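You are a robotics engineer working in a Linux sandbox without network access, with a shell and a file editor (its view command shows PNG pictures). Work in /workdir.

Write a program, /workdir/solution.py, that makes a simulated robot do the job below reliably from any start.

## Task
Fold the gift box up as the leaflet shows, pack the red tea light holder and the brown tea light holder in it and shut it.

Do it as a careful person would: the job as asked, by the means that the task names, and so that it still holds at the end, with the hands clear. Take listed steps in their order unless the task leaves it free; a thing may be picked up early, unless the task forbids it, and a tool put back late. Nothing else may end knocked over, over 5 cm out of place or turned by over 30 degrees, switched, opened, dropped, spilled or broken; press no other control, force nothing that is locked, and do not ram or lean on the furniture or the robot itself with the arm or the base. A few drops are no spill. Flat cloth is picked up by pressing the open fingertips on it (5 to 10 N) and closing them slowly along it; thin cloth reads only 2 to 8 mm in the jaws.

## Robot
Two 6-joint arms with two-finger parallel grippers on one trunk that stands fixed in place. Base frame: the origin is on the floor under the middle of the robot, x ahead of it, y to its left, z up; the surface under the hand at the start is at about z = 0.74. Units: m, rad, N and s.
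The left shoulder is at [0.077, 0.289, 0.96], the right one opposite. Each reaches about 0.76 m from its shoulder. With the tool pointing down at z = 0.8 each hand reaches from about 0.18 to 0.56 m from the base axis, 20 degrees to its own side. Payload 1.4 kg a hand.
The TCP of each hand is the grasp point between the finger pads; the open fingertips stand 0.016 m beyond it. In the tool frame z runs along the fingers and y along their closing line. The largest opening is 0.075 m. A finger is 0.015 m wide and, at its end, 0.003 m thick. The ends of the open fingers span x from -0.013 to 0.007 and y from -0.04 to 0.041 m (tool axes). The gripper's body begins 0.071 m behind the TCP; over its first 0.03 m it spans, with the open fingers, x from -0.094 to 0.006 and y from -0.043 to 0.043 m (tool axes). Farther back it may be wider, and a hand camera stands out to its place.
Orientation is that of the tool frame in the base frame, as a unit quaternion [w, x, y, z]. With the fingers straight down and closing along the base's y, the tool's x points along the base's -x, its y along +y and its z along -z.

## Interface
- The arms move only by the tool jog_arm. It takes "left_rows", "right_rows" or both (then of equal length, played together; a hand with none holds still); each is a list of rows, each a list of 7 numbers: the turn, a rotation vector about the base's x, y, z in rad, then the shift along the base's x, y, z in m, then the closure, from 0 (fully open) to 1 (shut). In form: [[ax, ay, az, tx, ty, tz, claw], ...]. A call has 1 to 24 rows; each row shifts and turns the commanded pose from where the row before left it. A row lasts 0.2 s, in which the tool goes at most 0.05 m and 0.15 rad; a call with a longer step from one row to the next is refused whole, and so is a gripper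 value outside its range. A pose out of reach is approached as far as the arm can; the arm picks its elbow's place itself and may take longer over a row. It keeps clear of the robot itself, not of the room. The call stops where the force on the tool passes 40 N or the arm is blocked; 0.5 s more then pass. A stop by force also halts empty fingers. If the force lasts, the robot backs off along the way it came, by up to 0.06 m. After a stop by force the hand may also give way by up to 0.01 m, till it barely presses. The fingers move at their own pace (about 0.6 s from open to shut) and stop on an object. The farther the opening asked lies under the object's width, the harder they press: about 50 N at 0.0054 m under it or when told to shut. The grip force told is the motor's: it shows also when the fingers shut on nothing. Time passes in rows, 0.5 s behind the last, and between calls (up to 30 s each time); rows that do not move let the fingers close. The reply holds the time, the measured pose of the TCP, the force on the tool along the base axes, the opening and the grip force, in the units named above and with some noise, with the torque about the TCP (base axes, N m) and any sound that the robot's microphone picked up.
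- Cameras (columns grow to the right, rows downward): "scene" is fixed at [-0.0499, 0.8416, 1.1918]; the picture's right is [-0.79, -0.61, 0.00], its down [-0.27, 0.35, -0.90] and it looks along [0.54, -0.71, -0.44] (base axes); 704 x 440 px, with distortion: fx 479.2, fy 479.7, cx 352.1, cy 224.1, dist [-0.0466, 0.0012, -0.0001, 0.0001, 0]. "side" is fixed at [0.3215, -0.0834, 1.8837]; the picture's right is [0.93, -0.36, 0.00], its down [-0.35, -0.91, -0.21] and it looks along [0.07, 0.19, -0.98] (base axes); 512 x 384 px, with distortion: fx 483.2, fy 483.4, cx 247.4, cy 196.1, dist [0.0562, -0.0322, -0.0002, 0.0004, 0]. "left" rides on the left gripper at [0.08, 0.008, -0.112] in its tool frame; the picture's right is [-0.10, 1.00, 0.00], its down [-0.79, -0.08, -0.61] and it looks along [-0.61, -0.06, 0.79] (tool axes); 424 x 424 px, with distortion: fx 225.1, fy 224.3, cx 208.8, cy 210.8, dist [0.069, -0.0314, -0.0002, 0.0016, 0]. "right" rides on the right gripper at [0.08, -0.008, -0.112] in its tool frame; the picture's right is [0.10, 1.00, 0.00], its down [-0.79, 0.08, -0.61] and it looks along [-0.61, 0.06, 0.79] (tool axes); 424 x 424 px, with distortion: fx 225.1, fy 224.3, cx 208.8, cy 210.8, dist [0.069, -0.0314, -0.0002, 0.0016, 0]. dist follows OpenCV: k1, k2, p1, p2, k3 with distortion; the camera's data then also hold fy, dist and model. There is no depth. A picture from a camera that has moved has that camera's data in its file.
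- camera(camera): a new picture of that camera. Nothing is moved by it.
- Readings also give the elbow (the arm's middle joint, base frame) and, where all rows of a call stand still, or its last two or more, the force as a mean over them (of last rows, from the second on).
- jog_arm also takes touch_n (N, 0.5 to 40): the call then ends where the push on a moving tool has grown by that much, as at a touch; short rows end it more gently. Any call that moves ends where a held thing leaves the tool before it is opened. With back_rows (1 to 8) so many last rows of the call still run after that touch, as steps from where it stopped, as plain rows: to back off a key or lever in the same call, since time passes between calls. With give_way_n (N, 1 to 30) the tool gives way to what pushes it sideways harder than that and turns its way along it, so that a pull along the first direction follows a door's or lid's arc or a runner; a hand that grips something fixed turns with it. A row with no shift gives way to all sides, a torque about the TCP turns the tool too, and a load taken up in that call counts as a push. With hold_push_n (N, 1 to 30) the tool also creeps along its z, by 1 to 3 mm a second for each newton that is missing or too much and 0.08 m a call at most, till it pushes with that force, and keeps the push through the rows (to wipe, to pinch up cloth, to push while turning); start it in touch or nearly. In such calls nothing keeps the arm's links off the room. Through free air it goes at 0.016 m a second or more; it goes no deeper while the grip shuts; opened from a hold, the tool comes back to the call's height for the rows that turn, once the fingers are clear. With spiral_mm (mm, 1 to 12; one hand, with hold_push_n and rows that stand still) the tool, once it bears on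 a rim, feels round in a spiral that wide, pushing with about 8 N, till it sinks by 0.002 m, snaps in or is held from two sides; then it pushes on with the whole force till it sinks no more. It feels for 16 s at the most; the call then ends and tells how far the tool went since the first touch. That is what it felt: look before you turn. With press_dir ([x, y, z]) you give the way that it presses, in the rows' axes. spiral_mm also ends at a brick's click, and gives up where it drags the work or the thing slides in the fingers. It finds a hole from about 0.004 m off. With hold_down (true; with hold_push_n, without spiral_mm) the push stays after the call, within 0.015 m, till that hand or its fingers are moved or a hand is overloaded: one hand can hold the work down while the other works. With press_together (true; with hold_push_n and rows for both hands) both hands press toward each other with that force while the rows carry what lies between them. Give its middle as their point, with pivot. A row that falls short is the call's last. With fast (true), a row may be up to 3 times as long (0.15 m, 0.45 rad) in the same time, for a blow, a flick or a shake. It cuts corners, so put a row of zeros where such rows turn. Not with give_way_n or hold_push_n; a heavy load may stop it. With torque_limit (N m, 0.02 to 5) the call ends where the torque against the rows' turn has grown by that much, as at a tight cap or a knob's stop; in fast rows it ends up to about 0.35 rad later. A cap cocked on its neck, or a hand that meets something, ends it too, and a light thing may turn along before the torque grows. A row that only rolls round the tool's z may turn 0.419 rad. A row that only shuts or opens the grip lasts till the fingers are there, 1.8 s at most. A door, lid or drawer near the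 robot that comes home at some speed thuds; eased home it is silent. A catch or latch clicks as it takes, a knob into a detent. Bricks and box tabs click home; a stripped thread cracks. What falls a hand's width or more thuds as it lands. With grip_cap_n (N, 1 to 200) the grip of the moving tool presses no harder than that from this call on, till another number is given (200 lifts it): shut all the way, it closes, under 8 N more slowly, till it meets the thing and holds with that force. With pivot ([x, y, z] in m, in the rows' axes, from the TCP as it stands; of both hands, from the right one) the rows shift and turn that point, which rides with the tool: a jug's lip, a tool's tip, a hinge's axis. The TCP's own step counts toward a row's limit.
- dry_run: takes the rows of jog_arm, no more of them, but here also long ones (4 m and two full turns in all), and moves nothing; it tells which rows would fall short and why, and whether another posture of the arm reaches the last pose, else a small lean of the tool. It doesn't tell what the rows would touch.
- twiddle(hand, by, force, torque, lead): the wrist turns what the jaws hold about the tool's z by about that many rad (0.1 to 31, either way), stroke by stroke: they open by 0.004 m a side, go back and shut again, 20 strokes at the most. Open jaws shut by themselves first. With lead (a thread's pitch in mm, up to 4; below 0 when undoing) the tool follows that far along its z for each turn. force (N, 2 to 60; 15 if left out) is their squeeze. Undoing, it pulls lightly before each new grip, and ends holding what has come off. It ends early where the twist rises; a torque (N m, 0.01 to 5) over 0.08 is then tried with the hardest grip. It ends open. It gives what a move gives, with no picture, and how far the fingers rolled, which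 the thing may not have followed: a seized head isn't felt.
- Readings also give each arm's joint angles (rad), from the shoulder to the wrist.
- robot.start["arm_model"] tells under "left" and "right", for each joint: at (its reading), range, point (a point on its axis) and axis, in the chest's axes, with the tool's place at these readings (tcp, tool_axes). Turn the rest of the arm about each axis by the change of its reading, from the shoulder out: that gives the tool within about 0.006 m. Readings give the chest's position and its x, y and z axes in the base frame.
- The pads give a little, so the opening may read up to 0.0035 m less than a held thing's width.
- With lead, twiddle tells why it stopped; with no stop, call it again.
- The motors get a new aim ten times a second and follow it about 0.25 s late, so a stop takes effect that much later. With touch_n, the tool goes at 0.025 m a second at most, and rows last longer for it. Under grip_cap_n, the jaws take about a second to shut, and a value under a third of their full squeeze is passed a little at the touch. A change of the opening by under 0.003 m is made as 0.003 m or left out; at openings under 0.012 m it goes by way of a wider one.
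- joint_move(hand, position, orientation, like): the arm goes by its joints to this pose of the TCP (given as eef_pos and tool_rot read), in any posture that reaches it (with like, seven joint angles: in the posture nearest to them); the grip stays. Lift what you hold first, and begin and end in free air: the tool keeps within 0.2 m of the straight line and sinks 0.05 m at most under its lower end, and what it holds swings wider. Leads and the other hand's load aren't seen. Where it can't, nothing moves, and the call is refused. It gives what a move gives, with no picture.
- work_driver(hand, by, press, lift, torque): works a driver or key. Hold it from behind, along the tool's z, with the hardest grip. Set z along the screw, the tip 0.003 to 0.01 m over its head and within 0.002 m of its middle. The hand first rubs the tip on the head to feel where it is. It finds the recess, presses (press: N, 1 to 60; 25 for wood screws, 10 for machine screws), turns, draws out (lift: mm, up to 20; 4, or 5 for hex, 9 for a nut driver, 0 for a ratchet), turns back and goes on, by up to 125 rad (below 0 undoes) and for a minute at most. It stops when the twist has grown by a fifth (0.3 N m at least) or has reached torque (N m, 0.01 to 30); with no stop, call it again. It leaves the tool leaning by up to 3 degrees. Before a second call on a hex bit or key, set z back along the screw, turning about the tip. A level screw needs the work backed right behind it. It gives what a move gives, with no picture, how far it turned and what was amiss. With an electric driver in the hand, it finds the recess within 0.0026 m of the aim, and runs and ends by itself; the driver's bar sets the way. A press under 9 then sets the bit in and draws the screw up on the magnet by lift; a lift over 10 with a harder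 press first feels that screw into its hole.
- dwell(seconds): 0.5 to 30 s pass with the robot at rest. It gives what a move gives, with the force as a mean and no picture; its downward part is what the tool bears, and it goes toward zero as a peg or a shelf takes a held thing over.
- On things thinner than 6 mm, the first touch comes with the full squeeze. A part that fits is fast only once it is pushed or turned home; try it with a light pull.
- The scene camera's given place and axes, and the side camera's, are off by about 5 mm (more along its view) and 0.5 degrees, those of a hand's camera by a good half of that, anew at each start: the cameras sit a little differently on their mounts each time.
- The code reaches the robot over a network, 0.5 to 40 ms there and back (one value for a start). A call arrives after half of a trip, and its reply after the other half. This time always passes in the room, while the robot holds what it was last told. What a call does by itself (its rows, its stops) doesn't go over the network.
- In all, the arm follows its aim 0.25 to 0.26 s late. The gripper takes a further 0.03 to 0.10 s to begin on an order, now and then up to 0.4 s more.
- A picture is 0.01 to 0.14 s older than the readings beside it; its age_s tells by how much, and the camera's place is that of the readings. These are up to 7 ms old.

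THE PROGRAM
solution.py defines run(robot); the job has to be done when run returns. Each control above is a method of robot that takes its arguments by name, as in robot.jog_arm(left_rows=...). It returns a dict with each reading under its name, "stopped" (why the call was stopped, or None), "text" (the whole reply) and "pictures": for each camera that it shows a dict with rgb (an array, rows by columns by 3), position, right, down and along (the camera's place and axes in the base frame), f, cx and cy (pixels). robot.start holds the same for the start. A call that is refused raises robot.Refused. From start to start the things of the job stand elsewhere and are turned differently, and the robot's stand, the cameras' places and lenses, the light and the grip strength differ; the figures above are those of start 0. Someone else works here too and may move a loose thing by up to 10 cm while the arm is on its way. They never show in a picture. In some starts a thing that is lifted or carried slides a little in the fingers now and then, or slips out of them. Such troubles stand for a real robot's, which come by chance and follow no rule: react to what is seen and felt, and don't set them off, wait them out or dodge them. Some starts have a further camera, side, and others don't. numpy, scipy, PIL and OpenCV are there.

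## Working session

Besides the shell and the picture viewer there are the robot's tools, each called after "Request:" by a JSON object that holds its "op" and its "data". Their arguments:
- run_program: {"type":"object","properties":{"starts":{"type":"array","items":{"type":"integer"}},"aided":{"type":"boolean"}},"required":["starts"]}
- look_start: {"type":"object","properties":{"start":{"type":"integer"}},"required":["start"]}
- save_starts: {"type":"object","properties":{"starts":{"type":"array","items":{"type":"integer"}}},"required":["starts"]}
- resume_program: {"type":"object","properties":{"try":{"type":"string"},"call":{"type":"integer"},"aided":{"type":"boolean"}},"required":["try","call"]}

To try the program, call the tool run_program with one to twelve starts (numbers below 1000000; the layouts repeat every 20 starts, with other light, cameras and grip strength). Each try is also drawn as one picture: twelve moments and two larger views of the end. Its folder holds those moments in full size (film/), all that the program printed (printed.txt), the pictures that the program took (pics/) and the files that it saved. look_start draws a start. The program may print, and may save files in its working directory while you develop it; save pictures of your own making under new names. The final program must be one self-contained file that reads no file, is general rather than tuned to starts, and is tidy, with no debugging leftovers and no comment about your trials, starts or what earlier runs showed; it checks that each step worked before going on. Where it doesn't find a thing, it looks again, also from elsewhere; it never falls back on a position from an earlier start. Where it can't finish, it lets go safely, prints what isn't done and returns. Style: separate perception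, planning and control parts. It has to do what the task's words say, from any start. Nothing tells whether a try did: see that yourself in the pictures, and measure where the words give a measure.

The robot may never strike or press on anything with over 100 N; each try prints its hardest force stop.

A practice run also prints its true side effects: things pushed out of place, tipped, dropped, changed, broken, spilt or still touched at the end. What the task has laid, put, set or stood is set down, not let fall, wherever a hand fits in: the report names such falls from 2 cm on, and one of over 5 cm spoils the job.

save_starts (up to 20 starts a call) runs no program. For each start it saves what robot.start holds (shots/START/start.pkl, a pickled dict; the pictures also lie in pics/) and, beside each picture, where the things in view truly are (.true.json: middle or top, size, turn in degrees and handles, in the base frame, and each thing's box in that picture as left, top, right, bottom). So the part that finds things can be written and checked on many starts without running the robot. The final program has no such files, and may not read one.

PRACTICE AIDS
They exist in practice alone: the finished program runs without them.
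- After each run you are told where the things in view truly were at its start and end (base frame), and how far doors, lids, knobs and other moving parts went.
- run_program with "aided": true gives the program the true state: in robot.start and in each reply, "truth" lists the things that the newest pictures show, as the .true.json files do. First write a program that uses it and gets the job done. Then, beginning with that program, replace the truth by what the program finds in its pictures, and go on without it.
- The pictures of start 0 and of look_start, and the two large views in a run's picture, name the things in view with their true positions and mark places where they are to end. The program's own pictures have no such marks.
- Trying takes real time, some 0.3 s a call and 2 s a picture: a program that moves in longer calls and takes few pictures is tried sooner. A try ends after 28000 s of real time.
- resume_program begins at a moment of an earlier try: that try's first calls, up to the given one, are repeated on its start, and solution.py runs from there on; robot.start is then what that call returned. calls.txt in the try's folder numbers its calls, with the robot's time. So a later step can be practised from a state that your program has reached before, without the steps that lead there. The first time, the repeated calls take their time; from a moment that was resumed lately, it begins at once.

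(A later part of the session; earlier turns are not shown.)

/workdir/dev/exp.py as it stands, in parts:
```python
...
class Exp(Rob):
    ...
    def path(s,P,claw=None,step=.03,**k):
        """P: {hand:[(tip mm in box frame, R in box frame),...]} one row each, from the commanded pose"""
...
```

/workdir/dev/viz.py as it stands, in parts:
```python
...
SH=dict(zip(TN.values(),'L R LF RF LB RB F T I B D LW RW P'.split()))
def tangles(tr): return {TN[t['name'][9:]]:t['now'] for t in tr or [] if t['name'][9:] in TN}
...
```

View /workdir/view/m176.png

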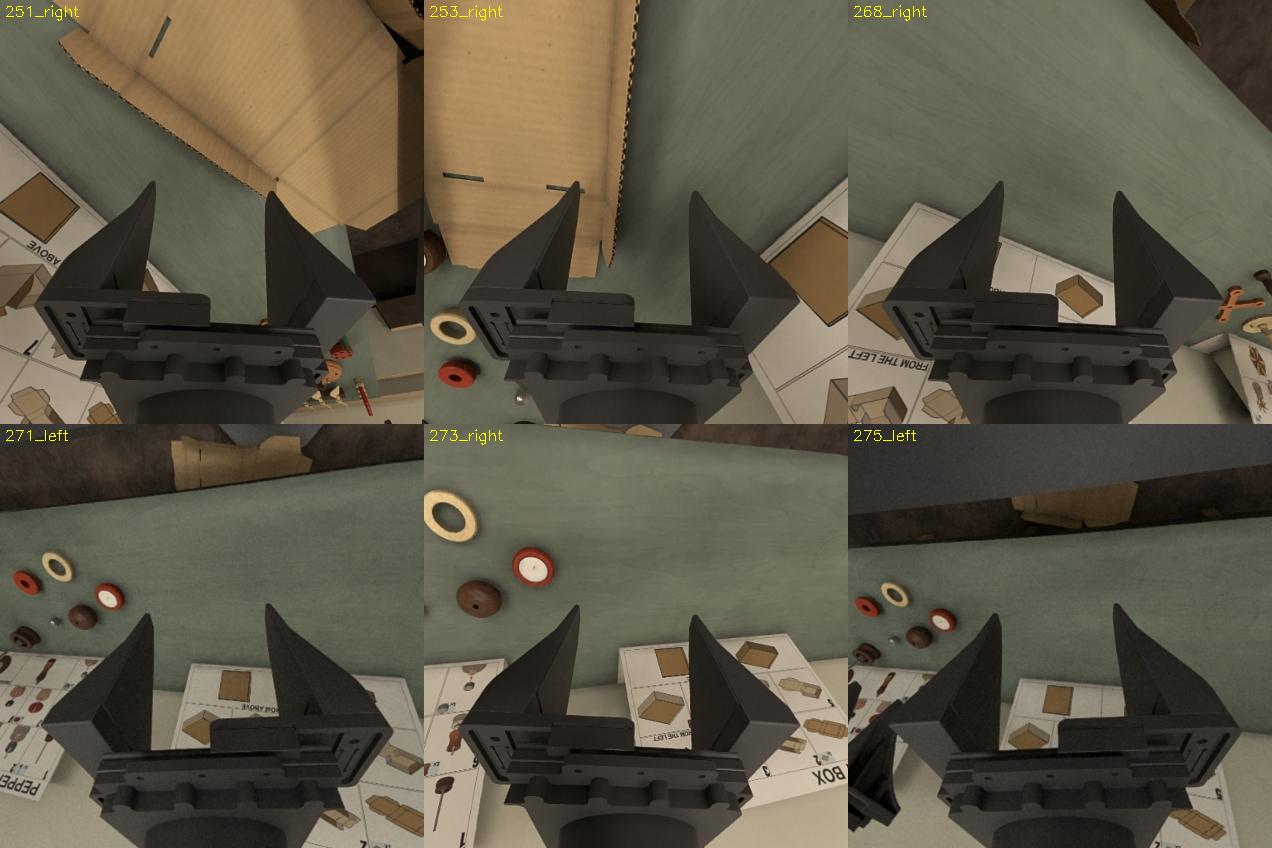

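```bash
cd /workdir && cat dev/peek.py dev/res.py dev/graft.py dev/whole.py; ls runs/126_start176; sed -n 1,3p runs/126_start176/calls.txt
```

```text
import sys;sys.path.insert(0,'/workdir/dev')
from harness import *
def run(robot):
    for cam in ('right','left','scene'):
        r=robot.camera(camera=cam);cv2.imwrite(f'peek_{cam}.png',r['pictures'][cam]['rgb'][...,::-1])
        print({SH[k]:v for k,v in tangles(r.get('truth')).items()},[(t['centre'],t['yaw'],t['tilt']) for t in r['truth'] if t['name']=='gift box'])
    print({k:v for k,v in r.items() if k.startswith('right')})
import sys,glob;sys.path.insert(0,'/workdir/dev')
from harness import *
def resume(robot,first,last,runs='069_*'):
    """picks the checkpoint whose clock matches"""
    t=robot.start['clock']
    for f in glob.glob(f'/workdir/runs/{runs}/out.txt'):
        for l in open(f):
            w=l.split()
            if '=== MARK' in l and abs(float(w[5])-t)<1.01:
                ck=f.split('/')[3]+f'/ck{w[0]}.pkl'
                j=pickle.load(open('/workdir/runs/'+ck,'rb'))[0]
                if np.allclose(j.body.reply['left_eef_pos'],robot.start['left_eef_pos'],atol=.003): return drive(robot,ck,first,last) if first else begin(robot,ck)
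    raise ValueError('no checkpoint')
import sys;sys.path.insert(0,'/workdir/dev')
from harness import *
def graft(robot,ck):
    j=begin(robot,ck);b=j.body;b.reply=robot.start;b.command={s:b.read_pose(s) for s in SIDES};b.holding={}
    b.wanted_opening={s:b.opening(s) for s in SIDES}
    return j
import sys;sys.path.insert(0,'/workdir/dev')
from harness import *
@guarded
def run(robot):
    H.cheat=False
    drive(robot)
calls.txt
ck103.pkl
ck21.pkl
ck242.pkl
film
film.png
look021.jpg
look024.jpg
look036.jpg
look038.jpg
look052.jpg
look054.jpg
look067.jpg
look069.jpg
look083.jpg
look085.jpg
look087.jpg
look101.jpg
look103.jpg
look105.jpg
look117.jpg
look122.jpg
look129.jpg
look131.jpg
look144.jpg
look146.jpg
look161.jpg
look166.jpg
look181.jpg
look186.jpg
look199.jpg
look202.jpg
look215.jpg
look217.jpg
look231.jpg
look234.jpg
look236.jpg
look238.jpg
look240.jpg
look242.jpg
looks.pkl
out.txt
pics
printed.txt
snap243.jpg
solution.py
1 6.1 s jog_arm
2 9.0 s jog_arm
3 9.0 s camera
```

```bash
cd /workdir && cp dev/peek.py solution.py
```

```text
(no output)
```

Request:
{"op": "resume_program", "data": {"try": "126_start176", "call": 228, "aided": true}}

```text
start 176: the program ran to its end; ended at 606 s after 3 calls; force stops 0; side effects: gift walnut on the floor; gift is still touched; gift right side is still touched; picture: runs/127_start176/film.png
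truly, at the start (base frame, m): gift box middle [0.411, -0.018, 0.741], turned 19.0 degrees; tea light holder middle [0.388, -0.309, 0.749], turned 144.0 degrees; gift box inside top [0.41, -0.017, 0.743], turned 19.0 degrees; tea light holder middle [0.286, -0.263, 0.749], turned 14.0 degrees; gift box left front ear middle [0.341, -0.155, 0.741], turned to -0.0 degrees (shut 90.0, open 0.0); gift box left back ear middle [0.272, 0.046, 0.741], turned to 0.0 degrees (shut 90.0, open 0.0); maple band middle [0.325, -0.393, 0.746], turned -90.0 degrees; gift box left side middle [0.306, -0.054, 0.741], turned to 0.0 degrees (shut 90.0, open 0.0); gift box back wall middle [0.377, 0.082, 0.741], turned to -0.0 degrees (shut 90.0, open 0.0); mill head middle [0.435, -0.393, 0.759], turned -90.0 degrees; gift box left lid wing middle [0.248, 0.148, 0.741], turned to 0.0 degrees (shut 90.0, open 0.0); gift box inner wall middle [0.462, -0.17, 0.741], turned to 0.0 degrees (shut 90.0, open 0.0); gift box wall top middle [0.454, -0.144, 0.741], turned to -0.0 degrees (shut 90.0, open 0.0); gift box front wall middle [0.445, -0.118, 0.741], turned to -0.0 degrees (shut 90.0, open 0.0); gift box lid middle [0.345, 0.177, 0.741], turned to 0.0 degrees (shut 90.0, open 0.0); mill collar middle [0.355, -0.488, 0.748], turned -90.0 degrees
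truly, at the end (base frame, m): gift box middle [0.233, -0.105, 0.744], turned 20.0 degrees; tea light holder middle [0.388, -0.309, 0.749], turned 144.0 degrees; gift box inside top [0.232, -0.104, 0.745], turned 20.0 degrees; tea light holder middle [-0.214, -0.303, 0.009], turned 42.0 degrees; gift box right front ear middle [0.324, -0.181, 0.826], turned to -0.1 degrees (shut 90.0, open 0.0); gift box right side middle [0.297, -0.078, 0.81], turned to 75.0 degrees (shut 90.0, open 0.0); gift box front wall middle [0.26, -0.206, 0.76], turned to 0.0 degrees (shut 90.0, open 0.0); gift box wall top middle [0.267, -0.232, 0.764], turned to -0.0 degrees (shut 90.0, open 0.0); gift box inner wall middle [0.273, -0.258, 0.768], turned to -0.0 degrees (shut 90.0, open 0.0); gift box right back ear middle [0.271, 0.023, 0.794], turned to -0.1 degrees (shut 90.0, open 0.0); turned tree middle [0.295, 0.537, 0.765], turned -90.0 degrees; turned tree middle [0.295, 0.477, 0.765], turned -90.0 degrees; pyramid post middle [0.39, 0.502, 0.8], turned -90.0 degrees; turned tree middle [0.295, 0.597, 0.765], turned -90.0 degrees; pyramid post middle [0.39, 0.562, 0.8], turned -90.0 degrees; gift box back wall middle [0.207, -0.004, 0.728], turned to -0.0 degrees (shut 90.0, open 0.0)
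truly, parts that move: gift box left front ear turns from 90 (shut) to 0 (open) degrees: -0 at the start, -26.7 to -0 on the way, -9.5 at the end; gift box left back ear turns from 90 (shut) to 0 (open) degrees: 0 at the start, -26.7 to 0.1 on the way, -12.4 at the end; gift box left side turns from 90 (shut) to 0 (open) degrees: 0 at the start, 0 to 145.6 on the way, 86.1 at the end; gift box back wall turns from 90 (shut) to 0 (open) degrees: -0 at the start, -0.1 to 0.2 on the way, -0 at the end; gift box left lid wing turns from 90 (shut) to 0 (open) degrees: 0 at the start, 0 to 0 on the way, 0 at the end; gift box inner wall turns from 90 (shut) to 0 (open) degrees: 0 at the start, 0 to 0 on the way, -0 at the end; gift box wall top turns from 90 (shut) to 0 (open) degrees: -0 at the start, -0 to -0 on the way, -0 at the end; gift box front wall turns from 90 (shut) to 0 (open) degrees: -0 at the start, -0 to 0.2 on the way, 0 at the end
{'RF': -0.1, 'R': 75.0, 'F': 0.0, 'T': -0.0, 'I': -0.0, 'RB': -0.1, 'B': -0.0, 'LF': -9.5} [([0.234, -0.105, 0.744], 20.0, 31)]
{'RF': -0.1, 'R': 75.0, 'F': 0.0, 'T': -0.0, 'I': -0.0, 'RB': -0.1, 'B': -0.0} [([0.233, -0.105, 0.744], 20.0, 31)]
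{'RF': -0.1, 'R': 75.0, 'F': 0.0, 'T': -0.0, 'I': -0.0, 'RB': -0.1, 'B': -0.0} [([0.233, -0.105, 0.744], 20.0, 31)]
{}
```

```bash
cd /workdir && cat > solution.py <<'E'
import sys;sys.path.insert(0,'/workdir/dev')
from harness import *
def run(robot):
    print({k:v for k,v in robot.start.items() if k.startswith('right') or k in('stopped','clock')})
    print(robot.start['text'][:900])
    for cam in ('right','side'):
        r=robot.camera(camera=cam);cv2.imwrite(f'peek_{cam}.png',r['pictures'][cam]['rgb'][...,::-1])
        print({SH[k]:v for k,v in tangles(r.get('truth')).items()},[(t['centre'],t['yaw'],t['tilt']) for t in r['truth'] if t['name']=='gift box'])
E
```

```text
(no output)
```

Request:
{"op": "resume_program", "data": {"try": "126_start176", "call": 226, "aided": true}}

```text
start 176: the program ran to its end; ended at 603 s after 2 calls; force stops 0; side effects: gift walnut on the floor; gift right side is still touched; picture: runs/128_start176/film.png
truly, at the start (base frame, m): gift box middle [0.411, -0.018, 0.741], turned 19.0 degrees; tea light holder middle [0.388, -0.309, 0.749], turned 144.0 degrees; gift box inside top [0.41, -0.017, 0.743], turned 19.0 degrees; tea light holder middle [0.286, -0.263, 0.749], turned 14.0 degrees; gift box left front ear middle [0.341, -0.155, 0.741], turned to -0.0 degrees (shut 90.0, open 0.0); gift box left back ear middle [0.272, 0.046, 0.741], turned to 0.0 degrees (shut 90.0, open 0.0); maple band middle [0.325, -0.393, 0.746], turned -90.0 degrees; gift box left side middle [0.306, -0.054, 0.741], turned to 0.0 degrees (shut 90.0, open 0.0); gift box back wall middle [0.377, 0.082, 0.741], turned to -0.0 degrees (shut 90.0, open 0.0); mill head middle [0.435, -0.393, 0.759], turned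 -90.0 degrees; gift box left lid wing middle [0.248, 0.148, 0.741], turned to 0.0 degrees (shut 90.0, open 0.0); gift box inner wall middle [0.462, -0.17, 0.741], turned to 0.0 degrees (shut 90.0, open 0.0); gift box wall top middle [0.454, -0.144, 0.741], turned to -0.0 degrees (shut 90.0, open 0.0); gift box front wall middle [0.445, -0.118, 0.741], turned to -0.0 degrees (shut 90.0, open 0.0); gift box lid middle [0.345, 0.177, 0.741], turned to 0.0 degrees (shut 90.0, open 0.0); mill collar middle [0.355, -0.488, 0.748], turned -90.0 degrees
truly, at the end (base frame, m): gift box middle [0.253, -0.103, 0.741], turned 19.0 degrees; tea light holder middle [0.388, -0.309, 0.749], turned 144.0 degrees; gift box inside top [0.252, -0.101, 0.743], turned 19.0 degrees; tea light holder middle [0.182, -0.303, 0.29], turned 108.0 degrees; gift box right front ear middle [0.37, -0.177, 0.766], turned to -0.1 degrees (shut 90.0, open 0.0); gift box right side middle [0.335, -0.075, 0.766], turned to 89.7 degrees (shut 90.0, open 0.0); gift box front wall middle [0.287, -0.203, 0.742], turned to 0.0 degrees (shut 90.0, open 0.0); gift box wall top middle [0.296, -0.229, 0.742], turned to -0.0 degrees (shut 90.0, open 0.0); gift box inner wall middle [0.304, -0.254, 0.742], turned to -0.0 degrees (shut 90.0, open 0.0); gift box right back ear middle [0.301, 0.025, 0.765], turned to -0.1 degrees (shut 90.0, open 0.0); gift box left side middle [0.17, -0.131, 0.766], turned to 86.1 degrees (shut 90.0, open 0.0); gift box left front ear middle [0.199, -0.234, 0.765], turned to -9.5 degrees (shut 90.0, open 0.0); gift box back wall middle [0.219, -0.002, 0.741], turned to -0.0 degrees (shut 90.0, open 0.0); turned tree middle [0.295, 0.537, 0.765], turned -90.0 degrees; turned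 tree middle [0.295, 0.477, 0.765], turned -90.0 degrees; pyramid post middle [0.39, 0.502, 0.8], turned -90.0 degrees
truly, parts that move: gift box left front ear turns from 90 (shut) to 0 (open) degrees: -0 at the start, -26.7 to -0 on the way, -9.5 at the end; gift box left back ear turns from 90 (shut) to 0 (open) degrees: 0 at the start, -26.7 to 0.1 on the way, -12.4 at the end; gift box left side turns from 90 (shut) to 0 (open) degrees: 0 at the start, 0 to 145.6 on the way, 86.1 at the end; gift box back wall turns from 90 (shut) to 0 (open) degrees: -0 at the start, -0.1 to 0.2 on the way, -0 at the end; gift box left lid wing turns from 90 (shut) to 0 (open) degrees: 0 at the start, 0 to 0 on the way, 0 at the end; gift box inner wall turns from 90 (shut) to 0 (open) degrees: 0 at the start, 0 to 0 on the way, -0 at the end; gift box wall top turns from 90 (shut) to 0 (open) degrees: -0 at the start, -0 to -0 on the way, -0 at the end; gift box front wall turns from 90 (shut) to 0 (open) degrees: -0 at the start, -0 to 0.2 on the way, 0 at the end
{'stopped': None, 'clock': 603.4, 'right_eef_pos': [0.3499, -0.1305, 0.7668], 'right_tool_rot': [0.088, 0.489, 0.814, 0.301], 'right_wrist_force': [1.0, 0.9, -2.0], 'right_moment': [0.08, 0.03, 0.0], 'right_gripper_width': 0.0357, 'right_grasp_force': 0.2, 'right_joint angles': [0.264, 0.454, 0.0, 2.641, -0.536, 1.292, 1.429], 'right_elbow': [0.1911, -0.2651, 1.197], "right joints allow a turn about the tool's z of": [0.524, -3.665]}
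clock: 603.4
left_eef_pos: [0.2492, 0.5253, 0.9452]
left_tool_rot: [0.021, -0.426, 0.905, 0.01]
left_wrist_force: [0.3, 0.7, 0.8]
left_moment: [0.0, 0.02, 0.01]
left_gripper_width: 0.075
left_grasp_force: 0.1
left_joint angles: [-0.873, 0.216, 0.0, 1.716, 1.162, 1.571, 0.007]
left_elbow: [0.1089, 0.3591, 1.2177]
right_eef_pos: [0.3499, -0.1305, 0.7668]
right_tool_rot: [0.088, 0.489, 0.814, 0.301]
right_wrist_force: [1.0, 0.9, -2.0]
right_moment: [0.08, 0.03, 0.0]
right_gripper_width: 0.0357
right_grasp_force: 0.2
right_joint angles: [0.264, 0.454, 0.0, 2.641, -0.536, 1.292, 1.429]
right_elbow: [0.1911, -0.2651, 1.197]
right joints allow a turn about the tool's z of: [0.524, -3.665]
chest position: [0.0001, -0.0, 0.96]
chest axes: [[1.0, 0.0, 0.0], [0.0, 1.0, 0.0], [0.0, 0.0, 1.0]]
stops so far: 6
{'RF': -0.1, 'R': 90.0, 'F': 0.0, 'T': -0.0, 'I': -0.0, 'RB': -0.1, 'L': 86.1, 'LF': -9.5, 'B': -0.0} [([0.253, -0.103, 0.741], 19.0, 0)]
{'RF': -0.1, 'R': 89.7, 'F': 0.0, 'T': -0.0, 'I': -0.0, 'RB': -0.1, 'L': 86.1, 'LF': -9.5, 'B': -0.0} [([0.253, -0.103, 0.741], 19.0, 0)]
```

```bash
cd /workdir && cat > solution.py <<'E'
import sys;sys.path.insert(0,'/workdir/dev')
from harness import *
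def run(robot):
    print({k:v for k,v in robot.start.items() if k.startswith('right') or k in('stopped','clock')})
    for cam in ('right',):
        r=robot.camera(camera=cam);cv2.imwrite(f'peek_{cam}.png',r['pictures'][cam]['rgb'][...,::-1])
        print({SH[k]:v for k,v in tangles(r.get('truth')).items()},[(t['centre'],t['yaw'],t['tilt']) for t in r['truth'] if t['name']=='gift box'])
    r=robot.dwell(seconds=1.0)
    print({k:v for k,v in r.items() if k.startswith('right') or k in('stopped','clock')})
    r=robot.camera(camera='side')
    print({SH[k]:v for k,v in tangles(r.get('truth')).items()},[(t['centre'],t['yaw'],t['tilt']) for t in r['truth'] if t['name']=='gift box'])
E
```

```text
(no output)
```

Request:
{"op": "resume_program", "data": {"try": "126_start176", "call": 225, "aided": true}}

```text
start 176: the program ran to its end; ended at 603 s after 3 calls; force stops 0; side effects: gift right side is still touched; picture: runs/129_start176/film.png
truly, at the start (base frame, m): gift box middle [0.411, -0.018, 0.741], turned 19.0 degrees; tea light holder middle [0.388, -0.309, 0.749], turned 144.0 degrees; gift box inside top [0.41, -0.017, 0.743], turned 19.0 degrees; tea light holder middle [0.286, -0.263, 0.749], turned 14.0 degrees; gift box left front ear middle [0.341, -0.155, 0.741], turned to -0.0 degrees (shut 90.0, open 0.0); gift box left back ear middle [0.272, 0.046, 0.741], turned to 0.0 degrees (shut 90.0, open 0.0); maple band middle [0.325, -0.393, 0.746], turned -90.0 degrees; gift box left side middle [0.306, -0.054, 0.741], turned to 0.0 degrees (shut 90.0, open 0.0); gift box back wall middle [0.377, 0.082, 0.741], turned to -0.0 degrees (shut 90.0, open 0.0); mill head middle [0.435, -0.393, 0.759], turned -90.0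 degrees; gift box left lid wing middle [0.248, 0.148, 0.741], turned to 0.0 degrees (shut 90.0, open 0.0); gift box inner wall middle [0.462, -0.17, 0.741], turned to 0.0 degrees (shut 90.0, open 0.0); gift box wall top middle [0.454, -0.144, 0.741], turned to -0.0 degrees (shut 90.0, open 0.0); gift box front wall middle [0.445, -0.118, 0.741], turned to -0.0 degrees (shut 90.0, open 0.0); gift box lid middle [0.345, 0.177, 0.741], turned to 0.0 degrees (shut 90.0, open 0.0); mill collar middle [0.355, -0.488, 0.748], turned -90.0 degrees
truly, at the end (base frame, m): gift box middle [0.279, -0.099, 0.741], turned 25.0 degrees; tea light holder middle [0.388, -0.309, 0.749], turned 144.0 degrees; gift box inside top [0.278, -0.098, 0.743], turned 25.0 degrees; tea light holder middle [0.251, -0.295, 0.749], turned 33.0 degrees; gift box right front ear middle [0.394, -0.163, 0.763], turned to -0.1 degrees (shut 90.0, open 0.0); gift box right side middle [0.348, -0.066, 0.763], turned to 115.1 degrees (shut 90.0, open 0.0); gift box front wall middle [0.324, -0.195, 0.742], turned to 0.0 degrees (shut 90.0, open 0.0); gift box wall top middle [0.336, -0.219, 0.742], turned to -0.0 degrees (shut 90.0, open 0.0); gift box inner wall middle [0.348, -0.244, 0.742], turned to -0.0 degrees (shut 90.0, open 0.0); gift box left side middle [0.199, -0.137, 0.766], turned to 86.2 degrees (shut 90.0, open 0.0); gift box right back ear middle [0.303, 0.029, 0.763], turned to -0.1 degrees (shut 90.0, open 0.0); gift box left front ear middle [0.241, -0.236, 0.765], turned to -9.4 degrees (shut 90.0, open 0.0); gift box back wall middle [0.234, -0.004, 0.741], turned to 0.0 degrees (shut 90.0, open 0.0); turned tree middle [0.295, 0.537, 0.765], turned -90.0 degrees; turned tree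 middle [0.295, 0.477, 0.765], turned -90.0 degrees; pyramid post middle [0.39, 0.502, 0.8], turned -90.0 degrees
truly, parts that move: gift box left front ear turns from 90 (shut) to 0 (open) degrees: -0 at the start, -26.7 to -0 on the way, -9.4 at the end; gift box left back ear turns from 90 (shut) to 0 (open) degrees: 0 at the start, -26.7 to 0.1 on the way, -12.4 at the end; gift box left side turns from 90 (shut) to 0 (open) degrees: 0 at the start, 0 to 145.6 on the way, 86.2 at the end; gift box back wall turns from 90 (shut) to 0 (open) degrees: -0 at the start, -0.1 to 0.2 on the way, 0 at the end; gift box left lid wing turns from 90 (shut) to 0 (open) degrees: 0 at the start, 0 to 0 on the way, 0 at the end; gift box inner wall turns from 90 (shut) to 0 (open) degrees: 0 at the start, 0 to 0 on the way, -0 at the end; gift box wall top turns from 90 (shut) to 0 (open) degrees: -0 at the start, -0 to -0 on the way, -0 at the end; gift box front wall turns from 90 (shut) to 0 (open) degrees: -0 at the start, -0 to 0.2 on the way, 0 at the end
{'stopped': 'stopped in row 16 (right hand): the arm was blocked (hand on something outside); the commanded pose is now the measured one', 'clock': 601.5, 'right_eef_pos': [0.3665, -0.1208, 0.7688], 'right_tool_rot': [0.105, 0.482, 0.806, 0.329], 'right_wrist_force': [0.4, 1.4, -1.2], 'right_moment': [-0.07, 0.04, 0.07], 'right_gripper_width': 0.0236, 'right_grasp_force': 1.1, 'right_joint angles': [0.278, 0.503, 0.0, 2.615, -0.628, 1.288, 1.452], 'right_elbow': [0.2021, -0.2601, 1.191], "right joints allow a turn about the tool's z of": [0.524, -3.665]}
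{'RF': -0.1, 'R': 110.0, 'F': 0.0, 'T': -0.0, 'I': -0.0, 'RB': -0.1, 'L': 86.2, 'LF': -9.4, 'B': 0.0} [([0.279, -0.099, 0.741], 25.0, 0)]
{'stopped': None, 'clock': 603.0, 'right_eef_pos': [0.3633, -0.1227, 0.7658], 'right_tool_rot': [0.099, 0.485, 0.808, 0.32], 'right_wrist_force': [0.0, 0.7, -0.5], 'right_mean force': [0.67, 0.71, -0.81], 'right_moment': [0.09, -0.1, -0.02], 'right_gripper_width': 0.0236, 'right_grasp_force': 1.3, 'right_joint angles': [0.278, 0.503, 0.0, 2.615, -0.607, 1.292, 1.45], 'right_elbow': [0.2021, -0.2601, 1.191]}
{'RF': -0.1, 'R': 115.1, 'F': 0.0, 'T': -0.0, 'I': -0.0, 'L': 86.2, 'RB': -0.1, 'LF': -9.4, 'B': 0.0} [([0.279, -0.099, 0.741], 25.0, 0)]
```

```bash
cd /workdir && grep -n "slide\|survey\|carry\|MARK\|holder\|UNFIN" runs/126_start187/out.txt | cut -c1-170 | tail -60
```

```text
15:20 survey 3 5 135.0 [302.1 -94.7 740. ] [178.4 -64.8 740. ] | r [ -34.1 -656.3  267.3] F[0 0 0] f2 w75 g0 | 
16:20 === MARK survey t 33  (270, 169, 0, 1.0, 0)
67:179 slide left Pinch(name='far side', flip=1, pitch=0, along=0) [276. 164.] 0.0 0.4 | l [ 15.1 -23.8 138. ] F[0 0 0] f3 w75 g0 | R63
70:188 slide left Pinch(name='far side', flip=1, pitch=0, along=0) [276. 164.] -0.0 0.5 | l [ 31.2 -40.5 128.2] F[0 0 0] f5 w74 g0 | R63
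73:197 slide left Pinch(name='far side', flip=1, pitch=0, along=0) [276. 164.] -0.0 0.5 | l [ 27.5 -41.7 127.3] F[0 0 0] f1 w75 g0 | R63
76:208 slide left Pinch(name='far side', flip=1, pitch=0, along=0) [276. 164.] 0.0 0.5 | l [ 27.5 -40.8 127.4] F[0 0 0] f2 w75 g0 | R63
84:236 slide left Pinch(name='far side', flip=1, pitch=0, along=0) [276. 164.] 0.0 0.5 | l [ 32.6 -30.  146.1] F[0 0 0] f4 w75 g0 | R83
87:248 slide left Pinch(name='far side', flip=1, pitch=0, along=0) [276. 164.] -0.0 0.5 | l [ 29.8 -41.5 129.1] F[0 0 0] f8 w74 g0 | R83
90:258 slide left Pinch(name='far side', flip=1, pitch=0, along=0) [276. 164.] -0.0 0.5 | l [ 28.  -42.3 126.8] F[0 0 0] f1 w75 g0 | R83
93:267 slide left Pinch(name='far side', flip=1, pitch=0, along=0) [276. 164.] -0.0 0.5 | l [ 32.2 -39.9 128.2] F[0 0 0] f8 w75 g0 | R83
102:294 slide left Pinch(name='far side', flip=1, pitch=0, along=0) [276. 164.] 0.0 0.5 | l [ 72.1 -40.4 142.9] F[0 0 0] f2 w75 g0 | RB-8 R86 RF-8
105:303 slide left Pinch(name='far side', flip=1, pitch=0, along=0) [276. 164.] 0.0 0.5 | l [ 31.5 -41.5 126.7] F[0 0 0] f1 w75 g0 | RB-8 R86 RF-8
108:312 slide left Pinch(name='far side', flip=1, pitch=0, along=0) [276. 164.] 0.0 0.5 | l [ 30.4 -41.8 129. ] F[0 0 0] f3 w75 g0 | RB-8 R86 RF-8
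111:321 carry right 0.7 Grasp(foot=array([302.1, -94.7, 740. ]), yaw=75, pitch=0, slanted=False) Grasp(foot=array([ 405., -295.,  740.]), yaw=345, pitch=0, slanted=False)
112:325 holder [-10.1  -7.5   0. ] | r [  16.8 -260.5   88.6] F[0 0 0] f4 w75 g0 | RB-8? R86? RF-8
113:329 holder [-0.2 -1.   0. ] | r [   6.9 -268.2   42.9] F[0 0 0] f2 w75 g0 | RB-8? R86? RF-8
117:342 carry right 0.5 Grasp(foot=array([178.4, -64.8, 740. ]), yaw=60, pitch=27, slanted=False) Grasp(foot=array([ 455., -170.,  740.]), yaw=225, pitch=27, slanted=Fals
118:345 holder [-9.6 -4.8  0. ] | r [-106.6 -229.    88.1] F[0 0 0] f2 w75 g0 | RB-8? R86? RF-8
122:352 slide left Pinch(name='far side', flip=1, pitch=0, along=0) [276.  -1.] 0.0 0.6 | l [-16.2  52.6 240.9] F[0 0 0] f5 w75 g0 | RB-8 R86 RF-8
131:383 === MARK S1 t 1033 RB-31 R92 RF-31 (303, 2, 0, -1.0, 0)
132:383 slide right Pinch(name='far side', flip=-1, pitch=-15, along=0) [312.  32.] 30.0 0.8 | r [ 64.2  -9.6 151.2] F[0 0 0] f11 w75 g0 | RB-31 R92 RF-31
136:395 slide left Pinch(name='far side', flip=1, pitch=-28, along=30) [348.  -1.] 30.0 0.8 | l [ 53.   48.5 162.4] F[0 0 0] f3 w74 g0 | RB-31 R90 RF-31
163:483 === MARK S2 t 1378 RB-31 R89 LB-13 L88 LF-13 RF-30 (373, 0, 0, 29.0, 0)
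170:501 === MARK T t 1432 RB-31 R89 I8 T8 LB-13 L88 LF-13 RF-30 (373, -2, 1, 29.0, 0)
179:526 === MARK E1 t 1498 RB-31 R89 I8 T8 LB-13 L88 LF83 RF-30 (373, -2, 1, 29.0, 0)
180:526 slide left Pinch(name='far side', flip=1, pitch=-28, along=30) [276.  32.] 15.0 0.8 | r [-45.6 -91.1 147. ] F[0 0 0] f3 w75 g0 | RB-31? R89 I8 T8 LB-13 L88 LF83 R
191:566 === MARK E2 t 1595 RB-30 R88 I8 T8 LB-13 L88 LF83 RF83 (306, 28, 1, 15.0, 0)
192:566 slide right Pinch(name='far side', flip=-1, pitch=-15, along=30) [366. -34.] 45.0 0.2 | r [ 41.7 -91.1 146.8] F[0 0 0] f5 w75 g0 | RB-30 R88 I8 T8 LB-13? L88 LF83
211:623 slide left Pinch(name='far side', flip=1, pitch=-28, along=30) [294.  98.] 0.0 0.7 | l [ 10.2  52.9 147.2] F[0 0 0] f3 w75 g0 | RB-30 R89 I8? T8 LB52 L88 LF83 RF8
222:661 === MARK E3 t 1817 RB-30 R91 I8 T8 LB88 L88 LF83 RF83 (320, 87, 1, 0.0, 0)
231:688 === MARK E4 t 1906 RB88 R89 I8 T8 LB88 L88 LF83 RF83 (320, 87, 1, 0.0, 0)
280:774 === MARK R t 2104 RB88 R90 I84 T95 F90 LB87 L90 LF90 RF90 (318, 98, 0, -2.0, 0)
281:774 slide right Pinch(name='front wall', flip=-1, pitch=0, along=0) [330. -67.] 15.0 0.6 | l [-12.9  42.6 236. ] F[0 0 0] f1 w75 g0 | RB88 R90 I84 T95 F90 LB87 L90 LF
307:866 === MARK W1 t 2341 RB88 RW95 R90 I85 T94 F89 LB87 L90 LF90 RF90 (346, -73, 1, 13.0, 0)
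308:866 slide left Pinch(name='near side', flip=-1, pitch=0, along=0) [ 348. -100.] 0.0 0.5 | l [ 64.9 141.3 145.1] F[0 0 0] f6 w75 g0 | RB88 RW95 R90 I85? T94 F89? LB87 
331:941 === MARK W2 t 2553 RB88 RW95 R90 I86 T94 F89 LW91 LB87 L90 LF90 RF90 (364, -105, 1, -1.0, 0)
346:986 === MARK P t 2653 RB87 RW95 R90 I86 T94 P66 F89 LW91 LB87 L90 LF90 RF90 (365, -106, 1, -1.0, 0)
356:1014 === MARK B t 2736 RB88 RW95 B44 D7 R90 I86 T94 P64 F89 LW91 LB88 L90 LF90 RF90 (365, -106, 0, -1.0, 0)
357:UNFINISHED the red tea light holder is out of reach
358:1017 === MARK fail t 2746 RB88 RW95 B44 D7 R90 I86 T94 P64 F89 LW91 LB88 L90 LF90 RF90 (365, -106, 0, -1.0, 0)
```

View /workdir/runs/126_start187/film.png

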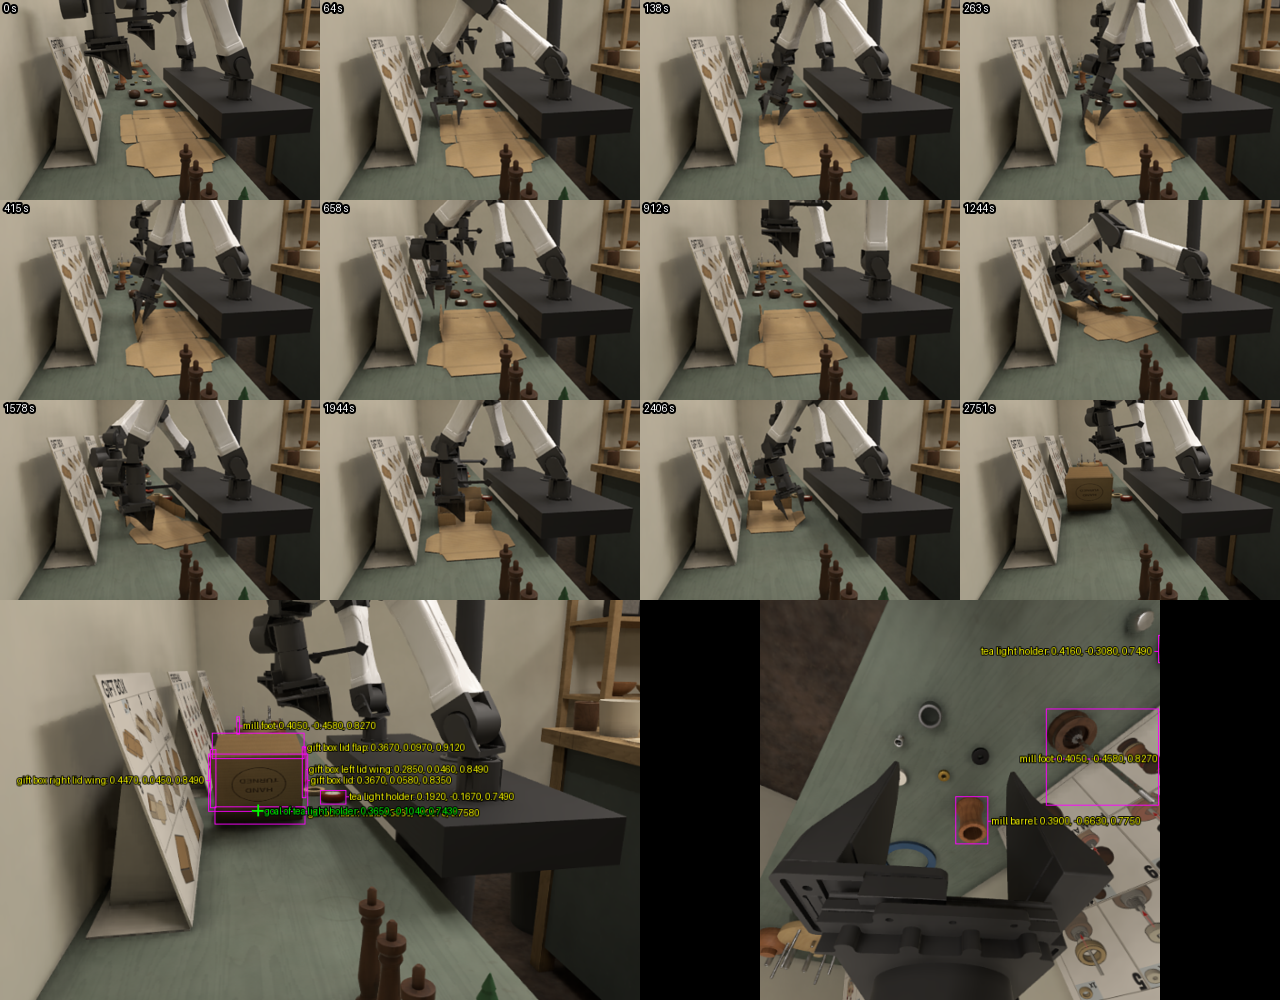

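```bash
cd /workdir && sed -n '60,78p;111,128p;353,358p' runs/126_start187/out.txt | cut -c1-200; cat src/40_scene.py | sed -n 55,115p
```

```text
158 top 66.5 48.7 | l [63.  -8.4  0.5] F[ -1  -1 -21] f19 w48 g0 | R74
164   look l q0.96/0.95 j[-1  0  0] R=37~(42) err [-22   8   2]
164 plan left 0.2 Stroke(length=47.9, flip=1, pitch=12, along=0, roll=24, press=20, grip=13) None | l [107.8   7.3 139.8] F[0 0 0] f4 w73 g0 | R42
166   look l q0.92/0.99 j[1 1 0] R=38(42) err [-23   7   2]
172 grip 22.7 68.2 | l [64.  -6.5  1.4] F[ -1  -1 -21] f19 w68 g0 | R42
173 top 125.0 18.5 | l [65.2 -8.3  2.8] F[  0  -1 -22] f17 w20 g2 | R114
179   look l q0.95/0.96 j[-3  1 -2] R=61~(63) RF=0~(0) RB=-0~(0) err [-19   7   2]
179 slide left Pinch(name='far side', flip=1, pitch=0, along=0) [276. 164.] 0.0 0.4 | l [ 15.1 -23.8 138. ] F[0 0 0] f3 w75 g0 | R63
181   look l q0.95/0.99 j[ 2 -1  2] R=61(63) RF=1(0) RB=1(0) err [-20   8   2]
188   look l q0.96/0.98 j[-7 -2 -2]  err [-22   8   2]
188 slide left Pinch(name='far side', flip=1, pitch=0, along=0) [276. 164.] -0.0 0.5 | l [ 31.2 -40.5 128.2] F[0 0 0] f5 w74 g0 | R63
190   look l q0.94/0.99 j[-2 -1  2]  err [-21   8   2]
197   look l q0.96/0.98 j[-10  -2  -2]  err [-25   7   1]
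197 slide left Pinch(name='far side', flip=1, pitch=0, along=0) [276. 164.] -0.0 0.5 | l [ 27.5 -41.7 127.3] F[0 0 0] f1 w75 g0 | R63
199   look l q0.96/0.99 j[-3 -1  2]  err [-23   7   1]
208   look l q0.97/0.99 j[-10  -1  -2]  err [-25   6   1]
208 slide left Pinch(name='far side', flip=1, pitch=0, along=0) [276. 164.] 0.0 0.5 | l [ 27.5 -40.8 127.4] F[0 0 0] f2 w75 g0 | R63
210   look l q0.95/0.99 j[-3 -1  1]  err [-23   6   1]
220   look l q0.97/0.99 j[-9 -2 -2]  err [-27   6   1]
321 carry right 0.7 Grasp(foot=array([302.1, -94.7, 740. ]), yaw=75, pitch=0, slanted=False) Grasp(foot=array([ 405., -295.,  740.]), yaw=345, pitch=0, slanted=False) | l [ 31.7 -40.7 128.1] F[0 0 0] 
325 holder [-10.1  -7.5   0. ] | r [  16.8 -260.5   88.6] F[0 0 0] f4 w75 g0 | RB-8? R86? RF-8
329 holder [-0.2 -1.   0. ] | r [   6.9 -268.2   42.9] F[0 0 0] f2 w75 g0 | RB-8? R86? RF-8
332 down | r [   6.  -270.6    7.8] F[ 0  0 -2] f5 w75 g0 | RB-8? R86? RF-8
333 gripped | r [   6.7 -269.4    7.8] F[ 0  0 -1] f3 w55 g31 | RB-8? R86? RF-8
339 set | r [ 112.4 -462.5    6.8] F[ 0  0 -3] f4 w55 g31 | RB-8? R86? RF-8?
342 carry right 0.5 Grasp(foot=array([178.4, -64.8, 740. ]), yaw=60, pitch=27, slanted=False) Grasp(foot=array([ 455., -170.,  740.]), yaw=225, pitch=27, slanted=False) | r [  81.8 -440.7  186.7] F[0 
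345 holder [-9.6 -4.8  0. ] | r [-106.6 -229.    88.1] F[0 0 0] f2 w75 g0 | RB-8? R86? RF-8
346 HALT row 1 (row 1: the arm would meet the robot's body; short by 0.006 m and 0.0 rad) | r [-107.8 -228.9   78.7] F[0 0 0] f1 w75 g0 | RB-8? R86? RF-8 [(346, 'right hand out of reach, approached as
346 HITCH row 1 (row 1: the arm would meet the robot's body; short by 0.006 m and 0.0 rad) | r [-107.8 -228.9   78.7] F[0 0 0] f1 w75 g0 | RB-8? R86? RF-8
352   look l q0.95/0.99 j[-2  1  3]  err [-24   4   0]
352 slide left Pinch(name='far side', flip=1, pitch=0, along=0) [276.  -1.] 0.0 0.6 | l [-16.2  52.6 240.9] F[0 0 0] f5 w75 g0 | RB-8 R86 RF-8
355   look l q0.93/0.99 j[-1  1 -1]  err [-25   3   0]
362   look l q0.86/0.97 j[-6 -1 -4]  err [-24  -1   1]
362 plan right 0.9 Stroke(length=47.9, flip=-1, pitch=0, along=0, roll=38, press=20, grip=13) None | l [ 32. -44. 131.] F[0 0 0] f7 w74 g0 | RB-8 R86 RF-8
366   look r q0.78/0.98 j[-2 -4 -3]  err [-22   2   1]
373 grip 46.9 53.0 | r [39.3  3.7  3.6] F[ -1   0 -20] f20 w53 g0 | RB-8 R86 RF-8
374 top 159.1 18.5 | r [44.9  2.7  7.5] F[ -3   1 -19] f19 w23 g8 | RB-24 R147 RF-24
1014   look r q0.85/0.95 j[-2  4 -1] T=86(94) I=92(86) RF=77(90) err [-14   7   2]
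1014   look r q0.53/0.87 j[0 0 0] T=85(94) I=92(86) D=33~(7) RF=77(90) err [-15   9   2]
1014   look r q0.84/0.95 j[-2  4 -1] T=86(94) I=92(86) B=48~(44?) D=0(7) RF=77(90) err [-13   7   2]
1014 === MARK B t 2736 RB88 RW95 B44 D7 R90 I86 T94 P64 F89 LW91 LB88 L90 LF90 RF90 (365, -106, 0, -1.0, 0)
UNFINISHED the red tea light holder is out of reach
1017 === MARK fail t 2746 RB88 RW95 B44 D7 R90 I86 T94 P64 F89 LW91 LB88 L90 LF90 RF90 (365, -106, 0, -1.0, 0)
        self.x, self.y, self.z = (low + self.CELL * np.arange(n) for low, n in zip(self.CORNER, self.SHAPE))
        self.front = 230.0
        self.heights = np.maximum(self.CROWDED, self._bank(np.full(len(self.y), 455.0), 575.0))
        self.furnish([])

    def _bank(self, foot, wall):
        """The heights of leaflets that lean back from a foot line, and of the wall behind them."""
        heights = np.clip((self.x[:, None] - foot) * self.LEAFLET_SLOPE, 0, self.LEAFLET_HEIGHT)
        return np.where(self.x[:, None] > wall, np.inf, heights)

    def _round(self, point, radius):
        return np.hypot(self.x[:, None] - point[0], self.y - point[1]) < radius

    def survey(self, views, poses, holders):
        """Carve away all space through which some view shows bare table or the blank.

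        Views that disagree a little would carve a small thing away, so on the table itself they vote.
        """
        levels = np.arange(0, self.CROWDED + 1, 10)
        points = np.stack(np.meshgrid(self.x, self.y, TABLE + levels, indexing="ij"), -1)
        free, table, votes = np.zeros(points.shape[:3], bool), np.zeros(points.shape[:2], bool), 0
        free[..., -1] = True
        for view in views:
            blank = cv2.dilate(draw_box(poses, view.pixels, view.usable.shape), np.ones((9, 9), np.uint8)) > 0
            bare = cv2.medianBlur(np.uint8(view.table | (view.card & blank)), 3)
            bare = cv2.morphologyEx(bare, cv2.MORPH_CLOSE, np.ones((4, 4), np.uint8))
            pixels = view.pixels(points)
            free |= view.sample(cv2.erode(bare, np.ones((5, 5), np.uint8)), pixels, 0) > 0
            table |= view.sample(cv2.medianBlur(np.uint8(view.table), 5), pixels[:, :, 0], 0) > 0
            steep = unit(view.pose[:3, 3] - points[:, :, 0])[..., 2].clip(0) ** 4
            votes += steep * view.sample(view.usable * (1 - 1.3 * bare), pixels[:, :, 0], 0)
        heights, known = levels[free.argmax(-1)], np.zeros(table.shape, bool)
        self.front = np.percentile(self.x[table.argmax(0)][table.sum(0) > 20], 25)
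        for holder in holders:
            known |= self._round(holder.foot, HOLDER_RADIUS + np.where(heights > 30, 17, 32))
        blank = draw_box(poses, lambda p: (p - self.CORNER)[:, 1::-1] / self.CELL, heights.shape)
        known |= binary_dilation(blank, np.ones((5, 5)))
        heights[known] = 0
        first, foot = self.x[(heights == 0).argmax(0)], self.x[::-1][(heights[::-1] == 0).argmax(0)]
        known |= (self.x[:, None] < self.front + 100) | (self.x[:, None] > foot - 25)
        heights = np.maximum(heights, 20 * binary_opening((votes > 0) & ~known, np.ones((2, 2))))
        wall = max(np.percentile(foot, 90), np.percentile(foot[abs(self.y) < 450], 30) + 105)
        foot = minimum_filter1d(foot, 7)
        heights = np.where(self.x[:, None] > np.minimum(foot, wall), self._bank(foot, wall), heights)
        heights[self.x[:, None] < np.clip(first, self.front + 20, self.front + 60)] = 0
        self.heights = heights
        self.furnish(holders)

    def furnish(self, holders, slack=0):
        """Work out the distance from every point to the things, these holders included, and add some slack."""
        heights = self.heights.copy()
        for holder in holders:
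            heights[self._round(holder.foot, HOLDER_RADIUS)] = HOLDER_HEIGHT + 2
        distance = distance_transform_edt(self.z - TABLE >= heights[..., None], self.CELL)
        self.distance = np.uint8((distance + slack).clip(0, 255))

    def clearance(self, points):
        cells = ((points - self.CORNER) / self.CELL + 0.5).astype(int).clip(0, np.array(self.SHAPE) - 1)
        return self.distance[cells[..., 0], cells[..., 1], cells[..., 2]].astype(float)
```

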